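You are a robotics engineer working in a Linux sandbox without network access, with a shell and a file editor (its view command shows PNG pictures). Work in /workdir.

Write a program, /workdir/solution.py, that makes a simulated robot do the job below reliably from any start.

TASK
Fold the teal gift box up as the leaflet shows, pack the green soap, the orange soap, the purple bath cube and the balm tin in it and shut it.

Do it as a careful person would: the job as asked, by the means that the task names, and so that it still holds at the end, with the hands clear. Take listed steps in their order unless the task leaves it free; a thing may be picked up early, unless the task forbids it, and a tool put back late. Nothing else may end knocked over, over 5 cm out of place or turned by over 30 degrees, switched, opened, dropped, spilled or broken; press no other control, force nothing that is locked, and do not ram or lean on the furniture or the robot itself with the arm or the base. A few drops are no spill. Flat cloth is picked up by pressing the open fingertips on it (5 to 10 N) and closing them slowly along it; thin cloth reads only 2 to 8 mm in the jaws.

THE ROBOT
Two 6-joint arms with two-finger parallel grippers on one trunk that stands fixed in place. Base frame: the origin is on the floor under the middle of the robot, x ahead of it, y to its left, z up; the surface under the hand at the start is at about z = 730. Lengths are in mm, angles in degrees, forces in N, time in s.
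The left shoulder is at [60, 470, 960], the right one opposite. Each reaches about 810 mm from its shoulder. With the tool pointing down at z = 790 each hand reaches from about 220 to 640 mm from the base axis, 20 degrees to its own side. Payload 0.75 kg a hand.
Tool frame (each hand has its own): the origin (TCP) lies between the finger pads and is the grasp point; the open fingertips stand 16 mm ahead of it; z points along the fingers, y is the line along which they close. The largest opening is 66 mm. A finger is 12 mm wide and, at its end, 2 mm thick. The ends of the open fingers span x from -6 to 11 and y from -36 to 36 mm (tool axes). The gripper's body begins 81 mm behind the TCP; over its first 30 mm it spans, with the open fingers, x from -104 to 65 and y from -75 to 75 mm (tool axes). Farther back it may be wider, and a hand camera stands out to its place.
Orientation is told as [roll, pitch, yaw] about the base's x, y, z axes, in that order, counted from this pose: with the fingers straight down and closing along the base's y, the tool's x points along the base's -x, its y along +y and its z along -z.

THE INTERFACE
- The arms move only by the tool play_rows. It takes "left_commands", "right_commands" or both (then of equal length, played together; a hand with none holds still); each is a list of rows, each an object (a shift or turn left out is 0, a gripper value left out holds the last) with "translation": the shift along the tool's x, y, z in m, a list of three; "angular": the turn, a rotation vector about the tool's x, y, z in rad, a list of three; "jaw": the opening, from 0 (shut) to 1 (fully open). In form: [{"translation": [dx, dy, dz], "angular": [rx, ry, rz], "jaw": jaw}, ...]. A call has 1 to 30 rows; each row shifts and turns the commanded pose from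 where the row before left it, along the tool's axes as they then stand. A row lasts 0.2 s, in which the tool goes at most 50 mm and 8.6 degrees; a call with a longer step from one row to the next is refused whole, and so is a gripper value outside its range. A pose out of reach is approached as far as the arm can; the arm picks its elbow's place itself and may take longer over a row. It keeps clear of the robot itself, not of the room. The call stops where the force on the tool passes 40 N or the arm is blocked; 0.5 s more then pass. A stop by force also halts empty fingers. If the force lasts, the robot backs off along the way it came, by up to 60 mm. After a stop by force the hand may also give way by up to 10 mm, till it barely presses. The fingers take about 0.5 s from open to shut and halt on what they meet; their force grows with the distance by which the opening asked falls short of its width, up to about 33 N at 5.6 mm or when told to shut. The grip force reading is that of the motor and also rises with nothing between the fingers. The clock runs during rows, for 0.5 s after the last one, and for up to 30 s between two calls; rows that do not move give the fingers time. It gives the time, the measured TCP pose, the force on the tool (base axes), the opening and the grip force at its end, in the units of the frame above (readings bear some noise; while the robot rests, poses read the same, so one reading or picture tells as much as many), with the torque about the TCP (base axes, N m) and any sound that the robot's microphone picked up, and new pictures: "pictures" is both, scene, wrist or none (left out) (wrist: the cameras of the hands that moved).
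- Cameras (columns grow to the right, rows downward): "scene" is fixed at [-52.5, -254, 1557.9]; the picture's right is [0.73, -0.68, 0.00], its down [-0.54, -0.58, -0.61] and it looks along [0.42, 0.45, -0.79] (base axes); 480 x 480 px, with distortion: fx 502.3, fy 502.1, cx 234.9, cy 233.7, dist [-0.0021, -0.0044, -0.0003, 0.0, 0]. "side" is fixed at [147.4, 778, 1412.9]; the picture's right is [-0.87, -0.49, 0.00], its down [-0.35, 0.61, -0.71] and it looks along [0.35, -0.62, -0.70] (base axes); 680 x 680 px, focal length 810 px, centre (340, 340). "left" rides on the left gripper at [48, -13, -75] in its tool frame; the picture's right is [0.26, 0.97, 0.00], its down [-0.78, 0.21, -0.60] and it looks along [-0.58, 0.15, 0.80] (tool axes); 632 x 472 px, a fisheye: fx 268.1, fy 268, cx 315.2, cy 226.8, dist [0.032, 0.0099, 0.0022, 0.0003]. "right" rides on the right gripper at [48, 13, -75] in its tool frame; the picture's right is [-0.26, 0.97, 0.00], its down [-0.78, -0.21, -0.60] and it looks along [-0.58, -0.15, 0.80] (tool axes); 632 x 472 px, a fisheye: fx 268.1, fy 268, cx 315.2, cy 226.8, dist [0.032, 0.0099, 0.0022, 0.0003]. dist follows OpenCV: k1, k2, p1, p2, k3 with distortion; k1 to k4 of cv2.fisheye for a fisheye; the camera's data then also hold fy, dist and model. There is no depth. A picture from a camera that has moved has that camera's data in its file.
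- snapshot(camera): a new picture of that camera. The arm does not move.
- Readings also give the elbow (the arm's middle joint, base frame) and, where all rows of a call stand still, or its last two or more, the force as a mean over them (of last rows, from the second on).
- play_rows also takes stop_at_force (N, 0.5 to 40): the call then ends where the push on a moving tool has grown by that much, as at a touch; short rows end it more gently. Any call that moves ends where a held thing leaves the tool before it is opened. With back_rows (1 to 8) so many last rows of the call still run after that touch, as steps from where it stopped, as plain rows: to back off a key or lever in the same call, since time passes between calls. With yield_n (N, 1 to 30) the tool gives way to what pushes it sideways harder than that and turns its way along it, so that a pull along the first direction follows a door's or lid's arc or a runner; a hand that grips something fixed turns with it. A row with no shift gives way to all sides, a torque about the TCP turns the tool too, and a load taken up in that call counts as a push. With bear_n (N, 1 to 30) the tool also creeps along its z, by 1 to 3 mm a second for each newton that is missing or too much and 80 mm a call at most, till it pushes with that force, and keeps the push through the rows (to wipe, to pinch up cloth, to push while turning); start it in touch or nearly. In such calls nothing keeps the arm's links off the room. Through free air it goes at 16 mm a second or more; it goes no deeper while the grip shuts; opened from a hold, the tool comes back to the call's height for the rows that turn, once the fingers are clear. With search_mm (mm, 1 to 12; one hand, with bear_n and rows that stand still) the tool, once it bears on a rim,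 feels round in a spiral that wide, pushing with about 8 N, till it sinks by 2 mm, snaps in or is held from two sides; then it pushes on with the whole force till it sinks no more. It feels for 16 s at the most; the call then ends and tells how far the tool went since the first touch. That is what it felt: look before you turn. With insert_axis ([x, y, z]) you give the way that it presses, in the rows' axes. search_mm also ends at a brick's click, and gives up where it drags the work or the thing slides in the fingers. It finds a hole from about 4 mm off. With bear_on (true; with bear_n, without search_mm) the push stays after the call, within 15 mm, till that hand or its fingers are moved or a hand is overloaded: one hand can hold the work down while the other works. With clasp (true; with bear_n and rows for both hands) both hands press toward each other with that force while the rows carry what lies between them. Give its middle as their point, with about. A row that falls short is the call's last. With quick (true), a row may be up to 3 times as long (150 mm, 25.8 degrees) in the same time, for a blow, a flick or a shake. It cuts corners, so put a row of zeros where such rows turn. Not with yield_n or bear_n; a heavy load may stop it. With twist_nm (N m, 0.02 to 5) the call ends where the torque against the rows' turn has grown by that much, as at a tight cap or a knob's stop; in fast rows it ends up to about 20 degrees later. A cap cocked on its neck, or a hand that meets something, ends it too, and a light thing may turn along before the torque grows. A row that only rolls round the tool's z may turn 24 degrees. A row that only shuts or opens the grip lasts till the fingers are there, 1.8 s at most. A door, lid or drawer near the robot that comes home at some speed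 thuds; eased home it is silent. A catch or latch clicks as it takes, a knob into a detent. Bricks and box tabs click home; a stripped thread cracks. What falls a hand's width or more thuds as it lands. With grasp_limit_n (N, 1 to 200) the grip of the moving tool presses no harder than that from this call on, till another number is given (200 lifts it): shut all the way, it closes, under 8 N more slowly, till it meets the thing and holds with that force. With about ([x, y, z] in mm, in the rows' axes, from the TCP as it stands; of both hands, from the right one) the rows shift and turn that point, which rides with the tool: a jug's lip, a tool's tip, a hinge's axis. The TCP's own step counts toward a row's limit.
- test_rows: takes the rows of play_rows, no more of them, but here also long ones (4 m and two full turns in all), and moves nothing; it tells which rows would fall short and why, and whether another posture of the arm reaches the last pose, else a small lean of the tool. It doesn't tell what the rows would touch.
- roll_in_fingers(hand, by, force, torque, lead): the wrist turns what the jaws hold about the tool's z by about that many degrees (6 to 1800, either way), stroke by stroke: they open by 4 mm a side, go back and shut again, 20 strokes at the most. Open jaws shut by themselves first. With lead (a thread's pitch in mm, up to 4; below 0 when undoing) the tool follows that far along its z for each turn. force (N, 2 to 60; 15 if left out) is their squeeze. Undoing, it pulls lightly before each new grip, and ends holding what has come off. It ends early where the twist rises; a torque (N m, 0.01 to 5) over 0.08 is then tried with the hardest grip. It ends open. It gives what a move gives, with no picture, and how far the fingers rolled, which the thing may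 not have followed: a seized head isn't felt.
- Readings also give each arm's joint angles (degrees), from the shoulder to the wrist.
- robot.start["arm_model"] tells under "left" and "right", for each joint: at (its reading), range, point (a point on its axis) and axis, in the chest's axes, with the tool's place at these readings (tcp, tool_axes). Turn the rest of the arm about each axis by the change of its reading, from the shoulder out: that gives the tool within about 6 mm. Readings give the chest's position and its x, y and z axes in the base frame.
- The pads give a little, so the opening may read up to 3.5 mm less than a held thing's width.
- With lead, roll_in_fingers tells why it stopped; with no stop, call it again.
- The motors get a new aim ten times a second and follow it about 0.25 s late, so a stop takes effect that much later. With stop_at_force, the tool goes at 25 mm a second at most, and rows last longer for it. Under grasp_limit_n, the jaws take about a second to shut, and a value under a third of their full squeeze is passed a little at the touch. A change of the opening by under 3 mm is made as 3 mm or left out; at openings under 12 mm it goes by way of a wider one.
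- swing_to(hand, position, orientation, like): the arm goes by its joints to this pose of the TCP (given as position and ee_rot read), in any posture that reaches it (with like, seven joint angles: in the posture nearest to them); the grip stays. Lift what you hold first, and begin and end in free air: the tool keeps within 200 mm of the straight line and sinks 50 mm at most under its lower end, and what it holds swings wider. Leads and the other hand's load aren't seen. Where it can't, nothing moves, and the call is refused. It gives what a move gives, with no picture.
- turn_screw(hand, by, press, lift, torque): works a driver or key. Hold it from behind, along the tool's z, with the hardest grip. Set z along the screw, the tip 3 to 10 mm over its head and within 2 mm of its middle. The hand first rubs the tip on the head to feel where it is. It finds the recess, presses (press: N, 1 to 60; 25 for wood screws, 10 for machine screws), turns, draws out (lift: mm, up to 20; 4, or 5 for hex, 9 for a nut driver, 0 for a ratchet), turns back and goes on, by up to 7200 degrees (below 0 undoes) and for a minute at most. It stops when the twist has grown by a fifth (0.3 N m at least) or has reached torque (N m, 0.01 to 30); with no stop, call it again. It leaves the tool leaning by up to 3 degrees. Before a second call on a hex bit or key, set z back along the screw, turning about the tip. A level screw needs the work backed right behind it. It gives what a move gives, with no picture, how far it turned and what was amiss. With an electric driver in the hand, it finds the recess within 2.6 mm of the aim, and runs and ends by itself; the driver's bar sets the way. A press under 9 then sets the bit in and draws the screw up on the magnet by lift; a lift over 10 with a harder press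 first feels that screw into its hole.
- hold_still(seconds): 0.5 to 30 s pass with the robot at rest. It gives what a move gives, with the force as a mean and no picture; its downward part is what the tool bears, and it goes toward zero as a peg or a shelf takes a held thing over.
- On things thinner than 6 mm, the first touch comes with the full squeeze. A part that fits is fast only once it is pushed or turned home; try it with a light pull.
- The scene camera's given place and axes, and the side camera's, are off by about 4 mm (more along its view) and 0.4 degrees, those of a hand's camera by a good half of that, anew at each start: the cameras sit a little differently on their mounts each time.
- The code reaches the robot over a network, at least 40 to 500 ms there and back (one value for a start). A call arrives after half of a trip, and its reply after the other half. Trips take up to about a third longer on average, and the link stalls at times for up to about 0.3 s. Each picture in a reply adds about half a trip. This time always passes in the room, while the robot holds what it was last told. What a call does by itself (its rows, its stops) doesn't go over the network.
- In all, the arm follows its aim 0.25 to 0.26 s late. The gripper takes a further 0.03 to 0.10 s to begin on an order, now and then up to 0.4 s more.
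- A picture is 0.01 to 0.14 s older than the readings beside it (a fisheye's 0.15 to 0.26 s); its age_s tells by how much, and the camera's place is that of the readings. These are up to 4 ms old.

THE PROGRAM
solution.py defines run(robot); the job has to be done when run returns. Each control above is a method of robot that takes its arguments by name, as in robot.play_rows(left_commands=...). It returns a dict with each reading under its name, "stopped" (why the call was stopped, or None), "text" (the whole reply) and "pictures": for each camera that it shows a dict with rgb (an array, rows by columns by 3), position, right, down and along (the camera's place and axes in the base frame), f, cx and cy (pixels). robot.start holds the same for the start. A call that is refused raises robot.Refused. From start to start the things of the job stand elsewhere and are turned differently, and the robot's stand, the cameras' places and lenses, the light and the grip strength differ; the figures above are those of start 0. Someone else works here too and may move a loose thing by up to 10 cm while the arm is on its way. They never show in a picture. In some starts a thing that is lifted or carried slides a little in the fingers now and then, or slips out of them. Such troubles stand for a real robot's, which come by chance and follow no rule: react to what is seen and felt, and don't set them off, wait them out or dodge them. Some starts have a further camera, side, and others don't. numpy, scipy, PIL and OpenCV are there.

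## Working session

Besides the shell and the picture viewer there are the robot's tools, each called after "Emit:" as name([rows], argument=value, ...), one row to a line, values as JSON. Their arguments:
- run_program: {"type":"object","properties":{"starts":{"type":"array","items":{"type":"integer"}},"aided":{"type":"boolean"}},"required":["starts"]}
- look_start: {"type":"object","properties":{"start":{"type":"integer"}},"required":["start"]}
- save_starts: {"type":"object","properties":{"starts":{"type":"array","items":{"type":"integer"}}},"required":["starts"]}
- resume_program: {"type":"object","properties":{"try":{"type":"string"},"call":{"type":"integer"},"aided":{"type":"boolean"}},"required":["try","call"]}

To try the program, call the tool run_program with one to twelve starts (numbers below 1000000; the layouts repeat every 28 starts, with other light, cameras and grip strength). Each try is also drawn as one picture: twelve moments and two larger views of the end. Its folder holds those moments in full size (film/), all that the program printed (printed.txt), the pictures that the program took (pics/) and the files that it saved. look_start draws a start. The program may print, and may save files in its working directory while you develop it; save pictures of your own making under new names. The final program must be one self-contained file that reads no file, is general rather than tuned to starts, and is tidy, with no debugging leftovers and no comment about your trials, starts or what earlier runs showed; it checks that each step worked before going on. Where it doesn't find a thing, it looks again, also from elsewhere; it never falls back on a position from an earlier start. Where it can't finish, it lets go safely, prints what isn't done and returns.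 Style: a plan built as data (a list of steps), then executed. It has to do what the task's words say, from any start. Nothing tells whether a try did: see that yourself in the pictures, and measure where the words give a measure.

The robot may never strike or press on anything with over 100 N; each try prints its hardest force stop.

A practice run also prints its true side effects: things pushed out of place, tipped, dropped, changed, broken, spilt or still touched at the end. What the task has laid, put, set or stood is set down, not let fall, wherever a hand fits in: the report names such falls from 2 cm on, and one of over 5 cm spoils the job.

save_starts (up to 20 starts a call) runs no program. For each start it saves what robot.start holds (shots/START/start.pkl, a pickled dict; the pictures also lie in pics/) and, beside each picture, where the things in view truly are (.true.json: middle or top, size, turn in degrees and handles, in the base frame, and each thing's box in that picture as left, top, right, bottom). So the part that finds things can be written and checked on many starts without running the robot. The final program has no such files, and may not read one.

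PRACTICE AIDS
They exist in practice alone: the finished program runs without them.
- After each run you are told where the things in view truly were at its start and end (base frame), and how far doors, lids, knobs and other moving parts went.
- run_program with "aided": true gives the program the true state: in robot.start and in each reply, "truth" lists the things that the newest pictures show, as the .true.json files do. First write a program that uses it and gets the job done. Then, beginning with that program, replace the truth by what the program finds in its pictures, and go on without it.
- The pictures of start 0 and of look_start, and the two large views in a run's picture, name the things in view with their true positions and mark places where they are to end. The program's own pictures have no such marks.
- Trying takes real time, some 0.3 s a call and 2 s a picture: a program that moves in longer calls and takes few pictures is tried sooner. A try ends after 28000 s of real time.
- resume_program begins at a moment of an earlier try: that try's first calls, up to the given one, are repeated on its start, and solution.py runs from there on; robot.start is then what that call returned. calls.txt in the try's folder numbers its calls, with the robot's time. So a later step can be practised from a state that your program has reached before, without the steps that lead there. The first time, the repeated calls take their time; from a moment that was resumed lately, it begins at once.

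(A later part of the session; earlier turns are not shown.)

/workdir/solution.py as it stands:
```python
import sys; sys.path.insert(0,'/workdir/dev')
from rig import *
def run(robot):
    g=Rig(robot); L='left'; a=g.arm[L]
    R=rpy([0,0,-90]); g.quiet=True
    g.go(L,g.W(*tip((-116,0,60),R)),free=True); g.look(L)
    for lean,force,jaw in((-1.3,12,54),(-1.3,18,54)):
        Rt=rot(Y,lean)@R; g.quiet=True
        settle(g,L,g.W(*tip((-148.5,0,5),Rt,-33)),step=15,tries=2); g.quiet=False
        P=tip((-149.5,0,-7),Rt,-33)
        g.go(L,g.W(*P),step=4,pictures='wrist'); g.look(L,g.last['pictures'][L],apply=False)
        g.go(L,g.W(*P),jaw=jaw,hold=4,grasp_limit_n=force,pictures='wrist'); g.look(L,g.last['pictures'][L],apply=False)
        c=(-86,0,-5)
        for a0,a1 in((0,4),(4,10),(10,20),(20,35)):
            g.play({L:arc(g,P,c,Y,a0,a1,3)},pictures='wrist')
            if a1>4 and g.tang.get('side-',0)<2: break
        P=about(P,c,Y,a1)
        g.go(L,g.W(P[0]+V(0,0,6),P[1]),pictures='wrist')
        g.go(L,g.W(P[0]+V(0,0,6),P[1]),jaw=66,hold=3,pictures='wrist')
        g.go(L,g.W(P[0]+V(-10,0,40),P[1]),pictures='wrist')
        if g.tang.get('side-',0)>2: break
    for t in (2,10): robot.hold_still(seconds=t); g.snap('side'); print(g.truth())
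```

```bash
cd /workdir; ls; ls dev runs; wc -l dev/*.py solution.py; cat dev/kin.py dev/cam.py dev/model.py
```

```text
dev
geo.py
pics
runs
shots
solution.py
start0
summ.py
dev:
__pycache__
base.py
cam.py
kin.py
model.py
rig.py
sheet.py

runs:
003_start0
004_start0
005_start24
006_start24
007_start24
008_start24
009_start24
010_start24
   37 dev/base.py
   23 dev/cam.py
   32 dev/kin.py
  148 dev/model.py
  133 dev/rig.py
   17 dev/sheet.py
   22 solution.py
  412 total
import numpy as np
from scipy.spatial.transform import Rotation as Rot
def rotm(v):
    t=np.linalg.norm(v)
    if t<1e-12: return np.eye(3)
    x,y,z=np.asarray(v)/t; K=np.array([[0,-z,y],[z,0,-x],[-y,x,0]])
    return np.eye(3)+np.sin(t)*K+(1-np.cos(t))*K@K
def rotv(R): return Rot.from_matrix(R).as_rotvec()
J6=[0,1,3,4,5,6]
class Chain:
    def __init__(s,m,chest):
        s.at=np.radians(np.array(m['at'])[J6]); s.pt=np.array(m['point'])[J6]+chest; s.ax=np.array(m['axis'])[J6]
        s.ax/=np.linalg.norm(s.ax,axis=1)[:,None]
        s.tcp=np.array(m['tcp'])+chest; U,_,V=np.linalg.svd(np.array(m['tool_axes']).T); s.R=U@V
        s.rng=np.radians(np.array(m['range'])[J6])
    def fk(s,q):
        R=np.eye(3); t=np.zeros(3); pts=[]; axs=[]
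        for i in range(6):
            pts.append(R@s.pt[i]+t); axs.append(R@s.ax[i])
            Ri=rotm(s.ax[i]*(q[i]-s.at[i]))
            t=R@(s.pt[i]-Ri@s.pt[i])+t; R=R@Ri
        p=R@s.tcp+t; pts=np.array(pts); axs=np.array(axs)
        return p,R@s.R,np.vstack([np.cross(axs,p-pts).T,axs.T]),pts
    def ik(s,p,R,q):
        q=np.array(q,float)
        W=np.array([1,1,1,200,200,200.])
        for i in range(40):
            p1,R1,J,_=s.fk(q); e=np.r_[p-p1,rotv(R@R1.T)]*W
            if np.linalg.norm(e)<0.01: break
            J=J*W[:,None]; d=np.linalg.solve(J.T@J+20*np.eye(6),J.T@e)
            q+=d*min(1,0.4/np.abs(d).max())
        return q,np.linalg.norm(e)
import numpy as np, cv2, json, glob, pickle
def project(c,P):
    P=np.asarray(P,float)
    A=np.array([c['right'],c['down'],c['along']],float)
    q=(P-np.asarray(c['position'],float))@A.T
    x,y,z=q[...,0],q[...,1],q[...,2]
    d=c.get('dist'); fy=c.get('fy',c['f'])
    if c.get('model')=='fisheye':
        r=np.hypot(x,y)+1e-9; t=np.arctan2(r,z); t2=t*t
        k=t*(1+t2*(d[0]+t2*(d[1]+t2*(d[2]+t2*d[3]))))/r
        u,v=x*k,y*k
    else:
        u,v=x/z,y/z
        if d is not None:
            r2=u*u+v*v; k=1+r2*(d[0]+r2*(d[1]+r2*d[4]))
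            u,v=u*k+2*d[2]*u*v+d[3]*(r2+2*u*u), v*k+d[2]*(r2+2*v*v)+2*d[3]*u*v
    return np.stack([c['f']*u+c['cx'],fy*v+c['cy']],-1)
def truth(s):
    th={}
    for f in glob.glob(f'/workdir/shots/{s}/pics/*.true.json'):
        for t in json.load(open(f))['things']: th[t['name']]=t
    return th
def start(s): return pickle.load(open(f'/workdir/shots/{s}/start.pkl','rb'))
import numpy as np, cv2
from kin import rotm, rotv
CARD=1.5
def mirror(p): return [(-x,y) for x,y in p][::-1]
def sym(p): return p+mirror(p)
_side=[(91,-57.2),(145,-57.2),(145,57.2),(91,57.2)]
_bear=[(93.7,57.2),(143.5,57.2),(143.5,96),(133.5,116.3),(93.7,116.3)]
_fear=[(x,-y) for x,y in _bear][::-1]
_wing=[(87.3,119),(96,120.5),(105,126.3),(115,137),(125,152.3),(134.5,170.5),(134.5,202.5),(87.3,220.5)]
PANELS={ # name: parent, pivot, axis, outline
 'base':(None,(0,0),(0,0),sym([(91,-59.6),(91,59.6)])),
 'side+':('base',(91,0),(0,-1),_side), 'side-':('base',(-91,0),(0,1),mirror(_side)),
 'fear+':('side+',(0,-57.2),(-1,0),_fear),'fear-':('side-',(0,-57.2),(-1,0),mirror(_fear)),
 'bear+':('side+',(0,57.2),(1,0),_bear),'bear-':('side-',(0,57.2),(1,0),mirror(_bear)),
 'front':('base',(0,-59.6),(-1,0),sym([(91.5,-113.5),(91.5,-59.6)])),
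 'top':('front',(0,-113.5),(-1,0),sym([(89,-118.4),(89,-113.5)])),
 'inner':('top',(0,-118.4),(-1,0),sym([(86,-171.5),(88.7,-118.4)])),
 'back':('base',(0,59.6),(1,0),sym([(91,59.6),(91,113.5)])),
 'lid':('back',(0,113.5),(1,0),sym([(87.3,113.5),(87.3,225.2)])),
 'flap':('lid',(0,225.2),(1,0),sym([(83,225.2),(72,272)])),
 'wing+':('lid',(87.3,0),(0,-1),_wing),'wing-':('lid',(-87.3,0),(0,1),mirror(_wing)),
}
NAMES=list(PANELS); IDX={n:i for i,n in enumerate(NAMES)}
TRUE={'right side':'side+','left side':'side-','right front ear':'fear+','left front ear':'fear-','right back ear':'bear+','left back ear':'bear-','front wall':'front','wall top':'top','inner wall':'inner','back wall':'back','lid':'lid','lid flap':'flap','right lid wing':'wing+','left lid wing':'wing-'}
def frames(ang):
    """rotation and shift of each panel (flat coordinates -> box frame)"""
    Rs=[np.eye(3)]; ts=[np.zeros(3)]
    for n in NAMES[1:]:
        par,pv,ax,_=PANELS[n]; i=IDX[par]
        R=rotm(np.array([*ax,0.])*np.radians(ang.get(n,0.))); pv=np.array([*pv,0.])
        Rs.append(Rs[i]@R); ts.append(Rs[i]@(pv-R@pv)+ts[i])
    return np.array(Rs),np.array(ts)
def _samples(step=5.):
    P=[];N=[];I=[]
    for i,n in enumerate(NAMES):
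        o=np.array(PANELS[n][3],float)
        for a,b in zip(o,np.roll(o,-1,0)):
            L=np.linalg.norm(b-a); k=max(1,int(L/step)); d=(b-a)/L
            for u in (np.arange(k)+.5)/k:
                p=a+u*(b-a)
                if n=='inner' and p[1]<-171 and 30<abs(p[0])<71:
                    if not 37<abs(p[0])<64: continue
                    p=p+[0,-2.3]
                P.append([*p,0]);N.append([d[1],-d[0],0]);I.append(i)
    return np.array(P),np.array(N),np.array(I)
SP,SN,SI=_samples()
def _planes():
    A=np.zeros((len(NAMES),8,3)); A[:,:,2]=-1e3
    for i,n in enumerate(NAMES):
        o=np.array(PANELS[n][3],float)
        for j,(a,b) in enumerate(zip(o,np.roll(o,-1,0))):
            d=(b-a)/np.linalg.norm(b-a); m=np.array([d[1],-d[0]]); A[i,j]=[*m,-m@a]
    return A
PL=_planes()
def cast(Rs,ts,o,D,grow=0.):
    """depth along rays o+s*D (box frame) to every panel; inf where missed"""
    ol=np.einsum('pji,pj->pi',Rs,o-ts); dl=np.einsum('pji,nj->pni',Rs,D)
    dz=np.where(np.abs(dl[...,2])<1e-9,1e-9,dl[...,2]); s=-ol[:,None,2]/dz
    h=ol[:,None,:2]+s[...,None]*dl[...,:2]
    out=(h@PL[:,:,:2].transpose(0,2,1)+PL[:,None,:,2]).max(2)
    return np.where((out<grow)&(s>0),s,np.inf)
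class View:
    def __init__(s,c):
        s.c=c; U,_,V=np.linalg.svd(np.array([c['right'],c['down'],c['along']],float).T); s.R=U@V; s.p=np.array(c['position'],float)
        s.rgb=c['rgb']; f=s.rgb.astype(np.float32); r,g,b=f[...,0],f[...,1],f[...,2]
        s.fish=c.get('model')=='fisheye'
        s.teal=((g+b)/2-r)/(r+(g+b)/2+20)
        s.lin=(g+b)/2-r
        s.val=f.max(2)
    def pix(s,q):
        c=s.c; x,y,z=q[...,0],q[...,1],q[...,2]; d=c.get('dist')
        if s.fish:
            r=np.hypot(x,y)+1e-9; t=np.arctan2(r,z); t2=t*t
            k=t*(1+t2*(d[0]+t2*(d[1]+t2*(d[2]+t2*d[3]))))/r; u,v=x*k,y*k
        else:
            z=np.maximum(z,1); u,v=x/z,y/z
            if d is not None:
                r2=np.minimum(u*u+v*v,1.5); k=1+r2*(d[0]+r2*(d[1]+r2*d[4]))
                u,v=u*k+2*d[2]*u*v+d[3]*(r2+2*u*u), v*k+d[2]*(r2+2*v*v)+2*d[3]*u*v
        return np.stack([c['f']*u+c['cx'],c.get('fy',c['f'])*v+c['cy']],-1)
    def rays(s,uv):
        c=s.c; w=np.stack([(uv[...,0]-c['cx'])/c['f'],(uv[...,1]-c['cy'])/c.get('fy',c['f'])],-1); d=c.get('dist')
        r=np.linalg.norm(w,axis=-1)+1e-9; t=r.copy()
        if s.fish:
            for _ in range(6):
                t2=t*t; t=r/(1+t2*(d[0]+t2*(d[1]+t2*(d[2]+t2*d[3]))))
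            return np.concatenate([w*(np.sin(t)/r)[...,None],np.cos(t)[...,None]],-1)
        if d is not None:
            for _ in range(6):
                t2=t*t; t=r/(1+t2*(d[0]+t2*(d[1]+t2*d[4])))
        q=np.concatenate([w*(t/r)[...,None],np.ones_like(r)[...,None]],-1)
        return q/np.linalg.norm(q,axis=-1,keepdims=True)
def grab(im,uv):
    sh=uv.shape[:-1]; uv=uv.reshape(-1,sh[-1],2).astype(np.float32)
    return cv2.remap(im,uv[...,0],uv[...,1],cv2.INTER_LINEAR,borderValue=0).reshape(sh+im.shape[2:])
def edge_points(Rs,ts,o):
    P=np.einsum('nij,nj->ni',Rs[SI],SP)+ts[SI]; nz=Rs[SI][:,:,2]
    return P+nz*(CARD/2*np.sign(((o-P)*nz).sum(1)))[:,None]
def silhouette(v,Rc,pc,ang,span):
    """outline samples that stand against the background, and how far off they are seen (px)"""
    Rs,ts=frames(ang); P=edge_points(Rs,ts,pc); N=np.einsum('nij,nj->ni',Rs[SI],SN); T=np.cross(Rs[SI][:,:,2],N)
    q=(P-pc)@Rc; uv=v.pix(q); t=v.pix(q+T@Rc*.5)-uv; t/=np.linalg.norm(t,axis=1)[:,None]+1e-9
    n=np.stack([t[:,1],-t[:,0]],1); n*=np.sign(((v.pix(q+N@Rc*.5)-uv)*n).sum(1))[:,None]
    H,W=v.val.shape
    ok=(uv[:,0]>3)&(uv[:,0]<W-4)&(uv[:,1]>3)&(uv[:,1]<H-4)&(q[:,2]>0.15*np.linalg.norm(q,axis=1))
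    k=np.flatnonzero(ok)
    if len(k)==0: return k,uv[k],n[k],np.zeros(0)
    for off in (3.,6.):
        k=k[np.isinf(cast(Rs,ts,pc,v.rays(uv[k]+off*n[k])@Rc.T)).all(0)]
    if len(k)==0: return k,uv[k],n[k],np.zeros(0)
    s=np.arange(-span-3,span+3.01,.5); pts=uv[k,None]+s[None,:,None]*n[k,None]
    te=grab(v.teal,pts); li=grab(v.lin,pts); va=grab(v.val,pts)
    i=np.arange(6,len(s)-6)
    tin=(te[:,i-6]+te[:,i-4])/2; tout=(te[:,i+6]+te[:,i+4])/2
    g=li[:,i-1]-li[:,i+1]
    good=(tin>.08)&(tout<-.02)&(va[:,i+6]>60)
    sc=np.where(good,g*np.exp(-.5*(s[i]/(span+1))**2),0); j=sc.argmax(1); r=np.arange(len(k))
    found=sc[r,j]>2; j=j+6
    w=np.arange(-5,6); seg=li[r[:,None],j[:,None]+w]
    hi,lo=seg[:,0],seg[:,-1]; fr=np.clip((seg-lo[:,None])/np.maximum(hi-lo,1)[:,None],0,1)
    d=s[j]-2.5+.5*(fr.sum(1)-.5)
    return k[found],uv[k][found],n[k][found],d[found]
def fit_camera(v,Rc,pc,ang,spans=(20,12,6,3,3),free=(),prior=(15.,.08)):
    """camera pose in the box frame"""
    R0,p0=Rc.copy(),pc.copy(); ang=dict(ang); a0=dict(ang); info={}
    for span in spans:
        k,uv,n,d=silhouette(v,Rc,pc,ang,span)
        if len(k)<15: return Rc,pc,ang,{'n':len(k),'rms':9}
        tgt=uv+n*d[:,None]
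        for it in range(3):
            def res(R,p,a): return ((v.pix((edge_points(*frames(a),pc)[k]-p)@R)-tgt)*n).sum(1)
            P=edge_points(*frames(ang),pc)[k]
            def rs(R,p): return ((v.pix((P-p)@R)-tgt)*n).sum(1)
            e=rs(Rc,pc); J=[(rs(Rc,pc+.1*u)-e)/.1 for u in np.eye(3)]+[(rs(rotm(1e-3*u)@Rc,pc)-e)/1e-3 for u in np.eye(3)]
            for f in free: J.append((res(Rc,pc,{**ang,f:ang.get(f,0)+.1})-e)/.1)
            J=np.array(J).T; c=max(.7,span/4); w=1/(1+(e/c)**2)/c**2*.3
            Pw=np.r_[[prior[0]**-2]*3,[prior[1]**-2]*3,[20.**-2]*len(free)]
            x=np.r_[pc-p0,rotv(Rc@R0.T),[ang.get(f,0)-a0.get(f,0) for f in free]]
            Hs=J.T@(J*w[:,None])+np.diag(Pw); dx=-np.linalg.solve(Hs,J.T@(w*e)+Pw*x)
            pc=pc+dx[:3]; Rc=rotm(dx[3:6])@Rc
            for f,u in zip(free,dx[6:]): ang[f]=ang.get(f,0)+u
        info={'n':int((np.abs(e)<1.5).sum()),'rms':float(np.median(np.abs(e))),'cov':np.linalg.inv(Hs),'k':k,'e':e}
    return Rc,pc,ang,info
def draw(v,Rc,pc,ang,K=2):
    im=cv2.resize(v.rgb[...,::-1],None,fx=K,fy=K,interpolation=cv2.INTER_CUBIC); Rs,ts=frames(ang); P=edge_points(Rs,ts,pc)
    D=P-pc; vis=(cast(Rs,ts,pc,D,-.5).min(0)>1-4/np.linalg.norm(D,axis=1))
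    for u in v.pix(D@Rc)[vis&((D@Rc)[:,2]>0)]: cv2.circle(im,tuple((((u+.5)*K-.5)*8).astype(int)),8,(0,0,255),-1,cv2.LINE_AA,3)
    return im
```

```bash
cd /workdir; cat dev/rig.py; cat solution.py; cat dev/sheet.py
```

```text
import sys; sys.path.insert(0,'/workdir/dev')
import numpy as np, cv2, time, pickle, os, glob
from kin import *
from model import *
np.set_printoptions(precision=1,suppress=True,linewidth=200)
R0=np.diag([-1.,1.,-1.]); HANDS=('left','right'); TABLE=730.
def rpy(r): return Rot.from_euler('xyz',r,degrees=True).as_matrix()@R0
def torpy(R): return Rot.from_matrix(R@R0).as_euler('xyz',degrees=True)
def rot(axis,deg): a=np.array(axis,float); return rotm(a/np.linalg.norm(a)*np.radians(deg))
def V(*a): return np.array(a,float)
X,Y,Z=np.eye(3)
def finger_lines(w):
    P=[];D=[]
    for sg in(1,-1):
        for a,b,n in(([8.3,sg*w,16],[-1.3,sg*w,16],4),([-1.3,sg*w,16],[-24.6,sg*(w+6.3),-50],10),([8.3,sg*(w+2.66),16],[13.75,sg*(w+13.1),-10],8)):
            a=V(*a);b=V(*b)
            for u in np.linspace(.2,.8,n) if n==4 else np.linspace(.06,.95,n): P.append(a+u*(b-a)); D.append((b-a)/np.linalg.norm(b-a))
    return np.array(P),np.array(D)
def fit_mount(v,Rc,pc,w):
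    P,D=finger_lines(w); p0=pc.copy()
    for span in(16,12,6,3):
        uv=v.pix((P-pc)@Rc); t=v.pix((P+D*.2-pc)@Rc)-uv; t/=np.linalg.norm(t,axis=1)[:,None]; n=np.stack([t[:,1],-t[:,0]],1)
        cen=np.repeat(v.pix((np.array([[3,w+3,0.],[3,-w-3,0.]])-pc)@Rc),len(P)//2,0); n*=np.sign(((uv-cen)*n).sum(1))[:,None]
        s=np.arange(-span-2,span+2.01,.5); va=grab(v.val,uv[:,None]+s[None,:,None]*n[:,None])
        i=np.arange(4,len(s)-4); sc=np.where((va[:,i-4]<70)&(va[:,i+4]>90),va[:,i+1]-va[:,i-1],0)*np.exp(-.5*(s[i]/span)**2); j=sc.argmax(1); r=np.arange(len(P)); ok=sc[r,j]>10; j=j+4
        seg=va[r[:,None],j[:,None]+np.arange(-4,5)]; fr=np.clip((seg[:,-1:]-seg)/np.maximum(seg[:,-1:]-seg[:,:1],1),0,1)
        tgt=uv+n*(s[j]-2+.5*(fr.sum(1)-.5))[:,None]
        for it in range(4):
            f=lambda p:((v.pix((P-p)@Rc)-tgt)*n).sum(1)
            e=f(pc); J=np.array([(f(pc+.01*u)-e)/.01 for u in np.eye(3)]).T; c=span/6; wt=ok/(1+(e/c)**2)/c**2
            pc=pc-np.linalg.solve(J.T@(J*wt[:,None])+np.eye(3)/6,J.T@(wt*e)+(pc-p0)/6)
    return pc,int((ok&(np.abs(e)<.6)).sum())
class Arm:
    def __init__(s,h,st):
        s.h=h; s.chain=Chain(st['arm_model'][h],V(*st['chest position'])); s.read(st)
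        s.cmd=(s.p.copy(),s.R.copy()); s.aim=s.q.copy()
        s.band=np.radians([.22,.95,.55,.25,.35,.3]); s.bias=np.zeros(6); s.side=np.zeros(6)
        s.dp=np.zeros(3); s.dR=np.eye(3); s.jaw=66.
        v=View(st['pictures'][h]); s.Rc=s.R.T@v.R; s.pc0=s.R.T@(v.p-s.p)
        s.pc,n=fit_mount(v,s.Rc,s.pc0,s.width/2); print(h,'mount',s.pc-s.pc0,n)
        s.goal=s.pose()
    def read(s,l):
        h=s.h; s.p=V(*l[h+'_position']); s.R=rpy(l[h+'_ee_rot']); s.width=l[h+'_width']
        s.q,_=s.chain.ik(s.p,s.R,np.radians(np.array(l[h+'_joint angles'])[J6]))
        s.F=V(*l.get(h+'_mean force',l[h+'_contact_force']))
    def pose(s): return s.p+s.dp,s.dR@s.R
    def rows(s,path):
        out=[]
        for p,R,jaw in path:
            q,e=s.chain.ik(p-s.dp,s.dR.T@R,s.aim)
            if e>1: print('!! ik',s.h,p,e)
            s.side=np.clip(s.side+(q-s.aim)/np.radians(.08),-1,1); s.aim=q
            pc,Rc,_,_=s.chain.fk(q+s.side*s.band+s.bias)
            p0,Ra=s.cmd; d=Ra.T@(pc-p0); rv=rotv(Ra.T@Rc)
            k=min(1,49/(np.linalg.norm(d)+1e-9),.149/(np.linalg.norm(rv)+1e-9)); d*=k; rv*=k
            s.cmd=(p0+Ra@d,Ra@rotm(rv))
            row={'translation':list(d/1000),'angular':list(rv)}
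            if jaw is not None and abs(jaw-s.jaw)>1e-6: row['jaw']=float(np.clip(jaw/66,0,1)); s.jaw=jaw
            out.append(row); s.goal=(p,R)
        return out
    def learn(s):
        e=s.aim-s.q; m=np.abs(s.side)>.9
        s.bias+=np.where(m,.25*e,0); s.band=np.clip(s.band+np.where(m,.2*e*s.side,0),0,np.radians(1.6))
def line(a,b,step=30,turn=6,jaw=None):
    (p0,Ra),(p1,Rb)=a,b; rv=rotv(Rb@Ra.T)
    n=max(1,int(np.ceil(np.linalg.norm(p1-p0)/step)),int(np.ceil(np.degrees(np.linalg.norm(rv))/turn)))
    return [(p0+(p1-p0)*u,rotm(rv*u)@Ra,jaw) for u in np.arange(1,n+1)/n]
class Rig:
    def __init__(s,robot,state=None):
        s.r=robot; s.last=robot.start; s.calls=0; s.quiet=False
        if state:
            s.__dict__.update(pickle.load(open(state,'rb'))); print('resumed at call',s.calls); return
        s.arm={h:Arm(h,s.last) for h in HANDS}; s.ang={}; s.note={}
        s.truth(); s.Rb,s.pb=s.tRb.copy(),s.tpb.copy()
    def save(s,tag):
        pickle.dump({k:v for k,v in s.__dict__.items() if k not in('r','last')},open(f'state_{tag}.pkl','wb')); print('## saved',tag,'call',s.calls)
    def truth(s):
        out={}
        for t in s.last.get('truth') or []:
            if t['name']=='teal gift box': s.tRb=rot(Z,t['yaw']); s.tpb=V(*t['centre'][:2],730.75); out['box']=(t['centre'],t['yaw'],t['tilt'])
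            elif 'now' in t: out[TRUE[t['name'][14:]]]=t['now']
        s.tang={k:v for k,v in out.items() if k!='box'}
        return ' '.join(f'{k}={v}' for k,v in out.items() if v)
    def W(s,p,R=None):
        p=s.pb+s.Rb@V(*p)
        return p if R is None else (p,s.Rb@R)
    def B(s,pose): return s.Rb.T@(pose[0]-s.pb),s.Rb.T@pose[1]
    def play(s,paths,hold=0,free=False,**kw):
        n=max(len(p) for p in paths.values())+hold
        for i in range(0,n,30):
            k=dict(kw); m=min(30,n-i)
            if i+30<n: k.pop('pictures',None)
            for h,p in paths.items():
                r=s.arm[h].rows(p[i:i+30]); k[h+'_commands']=r+[{}]*(m-len(r))
            l=s.last=s.r.play_rows(**k); s.calls+=1
            for a in s.arm.values(): a.read(l)
            odd={k:v for k,v in l.items() if 'reach' in k or 'short' in k or 'sound' in k or 'heard' in k}
            if l['stopped'] or odd: print('!!',l['stopped'],odd)
            if l['stopped'] or any('reach' in k for k in odd):
                for h in paths: a=s.arm[h]; a.cmd=(a.p.copy(),a.R.copy()); a.aim=a.q.copy(); a.side*=0; a.goal=a.pose()
                free=False; break
        for h in paths:
            a=s.arm[h]
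            if not s.quiet:
                p,R=a.pose(); print(f"{s.calls} t{l['time']} {h} goal",s.B(a.goal)[0],'err',s.Rb.T@(p-a.goal[0]),np.degrees(s.Rb.T@rotv(R@a.goal[1].T)),'F',s.Rb.T@a.F,'w',a.width,l[h+'_grip_force'],s.truth() if kw.get('pictures') else '')
            if free: a.learn()
        return l
    def go(s,h,pose,jaw=None,step=30,turn=6,**kw): return s.play({h:line(s.arm[h].goal,pose,step,turn,jaw)},**kw)
    def snap(s,c):
        s.last=s.r.snapshot(camera=c); s.calls+=1; return s.last['pictures'][c]
    def look(s,h,pic=None,free=(),apply=True,tag=None):
        a=s.arm[h]; v=View(pic or s.snap(h)); p,R=s.B(a.pose())
        Rc,pc,ang,info=fit_camera(v,R@a.Rc,p+R@a.pc,s.ang,free=free)
        R1=Rc@a.Rc.T; p1=pc-R1@a.pc
        print('  look',h,'true in box',p1,torpy(R1),'tips z',(p1+R1@V(3.5,-a.width/2,16))[2].round(1),(p1+R1@V(3.5,a.width/2,16))[2].round(1),'change',p1-p,np.degrees(rotv(R1@R.T)),'n',info['n'],round(info['rms'],2),{f:round(ang[f],1) for f in free})
        if tag: cv2.imwrite(f'fit_{s.calls:03d}_{tag}.png',draw(v,Rc,pc,ang))
        if apply and info['n']>30:
            pw,Rw=s.W(p1,R1); dp,dR=pw-a.p,Rw@a.R.T
            a.goal=(a.goal[0]+dp-a.dp,dR@a.dR.T@a.goal[1]); a.dp,a.dR=dp,dR; s.ang=ang
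        return p1,R1
def tip(p,R,y=0.,x=3.5): return V(*p)-R@V(x,y,16),R
def settle(g,h,pose,tol=1.,tries=3,look=True,**kw):
    a=g.arm[h]
    for i in range(tries):
        g.go(h,pose,free=True,**kw)
        if look: g.look(h)
        if np.linalg.norm(a.pose()[0]-pose[0])<tol: break
        a.bias+=.6*(a.aim-a.q)
def about(pose,c,axis,deg):
    Q=rot(axis,deg); return V(*c)+Q@(pose[0]-V(*c)),Q@pose[1]
def arc(g,pose,c,axis,a0,a1,step=5,jaw=None):
    n=max(1,int(np.ceil(abs(a1-a0)/step)))
    return [(*g.W(*about(pose,c,axis,u)),jaw) for u in np.linspace(a0,a1,n+1)[1:]]
import sys; sys.path.insert(0,'/workdir/dev')
from rig import *
def run(robot):
    g=Rig(robot); L='left'; a=g.arm[L]
    R=rpy([0,0,-90]); g.quiet=True
    g.go(L,g.W(*tip((-116,0,60),R)),free=True); g.look(L)
    for lean,force,jaw in((-1.3,12,54),(-1.3,18,54)):
        Rt=rot(Y,lean)@R; g.quiet=True
        settle(g,L,g.W(*tip((-148.5,0,5),Rt,-33)),step=15,tries=2); g.quiet=False
        P=tip((-149.5,0,-7),Rt,-33)
        g.go(L,g.W(*P),step=4,pictures='wrist'); g.look(L,g.last['pictures'][L],apply=False)
        g.go(L,g.W(*P),jaw=jaw,hold=4,grasp_limit_n=force,pictures='wrist'); g.look(L,g.last['pictures'][L],apply=False)
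        c=(-86,0,-5)
        for a0,a1 in((0,4),(4,10),(10,20),(20,35)):
            g.play({L:arc(g,P,c,Y,a0,a1,3)},pictures='wrist')
            if a1>4 and g.tang.get('side-',0)<2: break
        P=about(P,c,Y,a1)
        g.go(L,g.W(P[0]+V(0,0,6),P[1]),pictures='wrist')
        g.go(L,g.W(P[0]+V(0,0,6),P[1]),jaw=66,hold=3,pictures='wrist')
        g.go(L,g.W(P[0]+V(-10,0,40),P[1]),pictures='wrist')
        if g.tang.get('side-',0)>2: break
    for t in (2,10): robot.hold_still(seconds=t); g.snap('side'); print(g.truth())
import sys,glob,cv2,numpy as np,json
sys.path.insert(0,'/workdir/dev')
from cam import project
# sheet.py run cam first last [cols] [x y z half]
run=sorted(glob.glob(f'/workdir/runs/{sys.argv[1]}*'))[-1]; cams=sys.argv[2].split(','); a,b=int(sys.argv[3]),int(sys.argv[4]); cols=int(sys.argv[5]) if len(sys.argv)>5 else 4
W=1600//cols; out=[]
for f in sorted(glob.glob(run+'/pics/*.png')):
    n,c=f.split('/')[-1][:-4].split('_')
    if c not in cams or not a<=int(n)<=b: continue
    im=cv2.imread(f)
    if c in('left','right'): im=im[::-1,::-1][:,40:-40]
    elif len(sys.argv)>6:
        cd=json.load(open(f[:-4]+'.json')); P=np.array(sys.argv[6:9],float); u=project(cd,P); r=int(float(sys.argv[9])*cd['f']/np.linalg.norm(P-cd['position']))
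        im=cv2.getRectSubPix(im,(2*r,int(1.6*r)),(float(u[0]),float(u[1])))
    im=cv2.resize(im,(W,int(W*.8)),interpolation=cv2.INTER_CUBIC if im.shape[1]<W else cv2.INTER_AREA); cv2.putText(im,n,(4,18),0,.6,(0,0,255),2); out.append(im)
while len(out)%cols: out.append(out[0]*0)
cv2.imwrite('/tmp/m0.png',np.vstack([np.hstack(out[i:i+cols]) for i in range(0,len(out),cols)])); print(run,len(out))
```

```bash
cd /workdir; ls start0 start0/pics pics shots/0/pics; cat shots/0/pics/000_scene.true.json | head -150; cat summ.py; cat geo.py | head -40
```

```text
pics:

shots/0/pics:
000_left.json
000_left.png
000_left.true.json
000_right.json
000_right.png
000_right.true.json
000_scene.json
000_scene.png
000_scene.true.json
000_side.json
000_side.png
000_side.true.json

start0:
pics

start0/pics:
000_left.json
000_left.png
000_right.json
000_right.png
000_scene.json
000_scene.png
000_side.json
000_side.png
{"time_s": 0.0, "things": [{"name": "teal gift box", "centre": [323.0, 251.0, 731.0], "size": [182.0, 119.0, 2.0], "yaw": -116.0, "tilt": 0, "foot_top_z": [730.0, 732.0], "box": [166, 198, 243, 280]}, {"name": "green soap", "centre": [340.0, -167.0, 747.0], "size": [50.0, 33.0, 18.0], "yaw": 139.0, "tilt": 0, "foot_top_z": [738.0, 756.0], "box": [355, 360, 389, 382]}, {"name": "teal gift box inside", "top": [324.0, 251.0, 732.0], "size": [156.0, 86.0], "yaw": -116.0}, {"name": "orange soap", "centre": [339.0, -47.0, 747.0], "size": [50.0, 33.0, 18.0], "yaw": 132.0, "tilt": 0, "foot_top_z": [738.0, 756.0], "box": [303, 313, 332, 335]}, {"name": "purple bath cube", "centre": [279.0, -106.0, 747.0], "size": [36.0, 36.0, 19.0], "yaw": 141.0, "tilt": 0, "foot_top_z": [738.0, 757.0], "box": [308, 357, 334, 381]}, {"name": "balm tin", "centre": [399.0, -108.0, 747.0], "size": [37.0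, 37.0, 18.0], "yaw": 135.0, "tilt": 0, "foot_top_z": [738.0, 756.0], "box": [355, 315, 378, 337]}, {"name": "teal gift box back wall", "centre": [401.0, 213.0, 731.0], "moves": "turns", "axis": [-0.45, -0.9, 0.0], "pivot": [377.0, 225.0, 731.0], "now": -0.0, "shut_open": [90.0, 0.0], "box": [219, 193, 270, 265]}, {"name": "teal gift box right back ear", "centre": [348.0, 108.0, 731.0], "handles": [[369.0, 102.0, 731.0]], "moves": "turns", "axis": [-0.45, -0.9, 0.0], "pivot": [322.0, 120.0, 731.0], "now": 0.0, "shut_open": [90.0, 0.0], "box": [242, 259, 278, 287]}, {"name": "teal gift box lid", "centre": [475.0, 176.0, 731.0], "moves": "turns", "axis": [-0.45, -0.9, 0.0], "pivot": [425.0, 201.0, 731.0], "now": -0.0, "shut_open": [90.0, 0.0], "box": [243, 183, 321, 258]}, {"name": "teal gift box right side", "centre": [271.0, 146.0, 731.0], "moves": "turns", "axis": [-0.9, 0.45, 0.0], "pivot": [283.0, 170.0, 731.0], "now": -0.0, "shut_open": [90.0, 0.0], "box": [185, 265, 251, 302]}, {"name": "teal gift box right lid wing", "centre": [430.0, 78.0, 731.0], "handles": [[434.0, 55.0, 731.0]], "moves": "turns", "axis": [-0.9, 0.45, 0.0], "pivot": [436.0, 97.0, 731.0], "now": 0.0, "shut_open": [90.0, 0.0], "box": [271, 244, 319, 269]}, {"name": "bamboo soap board", "centre": [339.0, -107.0, 734.0], "size": [170.0, 170.0, 8.0], "yaw": 135.0, "tilt": 0, "foot_top_z": [730.0, 738.0], "box": [293, 305, 399, 400]}, {"name": "teal gift box left back ear", "centre": [453.0, 318.0, 731.0], "handles": [[468.0, 299.0, 731.0]], "moves": "turns", "axis": [-0.45, -0.9, 0.0], "pivot": [427.0, 332.0, 731.0], "now": 0.0, "shut_open": [90.0, 0.0], "box": [212, 178, 243, 198]}, {"name": "teal gift box front wall", "centre": [246.0, 290.0, 731.0], "moves": "turns", "axis": [0.45, 0.9, 0.0], "pivot":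 [270.0, 278.0, 731.0], "now": -0.0, "shut_open": [90.0, 0.0], "box": [140, 210, 185, 282]}, {"name": "teal gift box lid flap", "centre": [546.0, 141.0, 731.0], "handles": [[560.0, 133.0, 731.0]], "moves": "turns", "axis": [-0.45, -0.9, 0.0], "pivot": [525.0, 151.0, 731.0], "now": -0.0, "shut_open": [90.0, 0.0], "box": [292, 184, 339, 243]}, {"name": "teal gift box left lid wing", "centre": [526.0, 271.0, 731.0], "handles": [[547.0, 281.0, 731.0]], "moves": "turns", "axis": [0.9, -0.45, 0.0], "pivot": [514.0, 254.0, 731.0], "now": 0.0, "shut_open": [90.0, 0.0], "box": [245, 171, 289, 194]}]}import json,pickle,glob,os,numpy as np
for s in range(28):
    d=pickle.load(open(f'shots/{s}/start.pkl','rb'))
    th={}
    for f in glob.glob(f'shots/{s}/pics/*.true.json'):
        for t in json.load(open(f))['things']: th[t['name']]=t
    b=th['teal gift box']
    bd=[v for k,v in th.items() if 'board' in k]
    print(s,len(d['pictures']),'L',np.round(d['left_position']),'R',np.round(d['right_position']),'box',b['centre'],b['yaw'],'board',[(x['centre'],x['yaw']) for x in bd],[n for n in th if not n.startswith('teal') and n not in ['green soap','orange soap','purple bath cube','balm tin','bamboo soap board']], b['size'])
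import json,pickle,glob,os,numpy as np
acc={}
for s in range(28):
    th={}
    for f in glob.glob(f'shots/{s}/pics/*.true.json'):
        for t in json.load(open(f))['things']: th[t['name']]=t
    b=th['teal gift box']
    # refine yaw with pivots
    a=np.radians(b['yaw'])
    R=np.array([[np.cos(a),-np.sin(a),0],[np.sin(a),np.cos(a),0],[0,0,1]])
    c=np.array(b['centre'])
    for n,t in th.items():
        if 'pivot' in t:
            v=np.r_[R.T@(np.array(t['centre'])-c),R.T@(np.array(t['pivot'])-c),R.T@np.array(t['axis']),(R.T@(np.array(t['handles'][0])-c) if 'handles' in t else [0,0,0]),t['shut_open'],t['now']]
            acc.setdefault(n,[]).append(v)
        if 'top' in t: acc.setdefault(n,[]).append(np.r_[R.T@(np.array(t['top'])-c),t['size']])
np.set_printoptions(precision=1,suppress=True,linewidth=200)
for n,v in acc.items():
    v=np.array(v); print(f'{n[14:]:18s}',len(v),v.mean(0))
```

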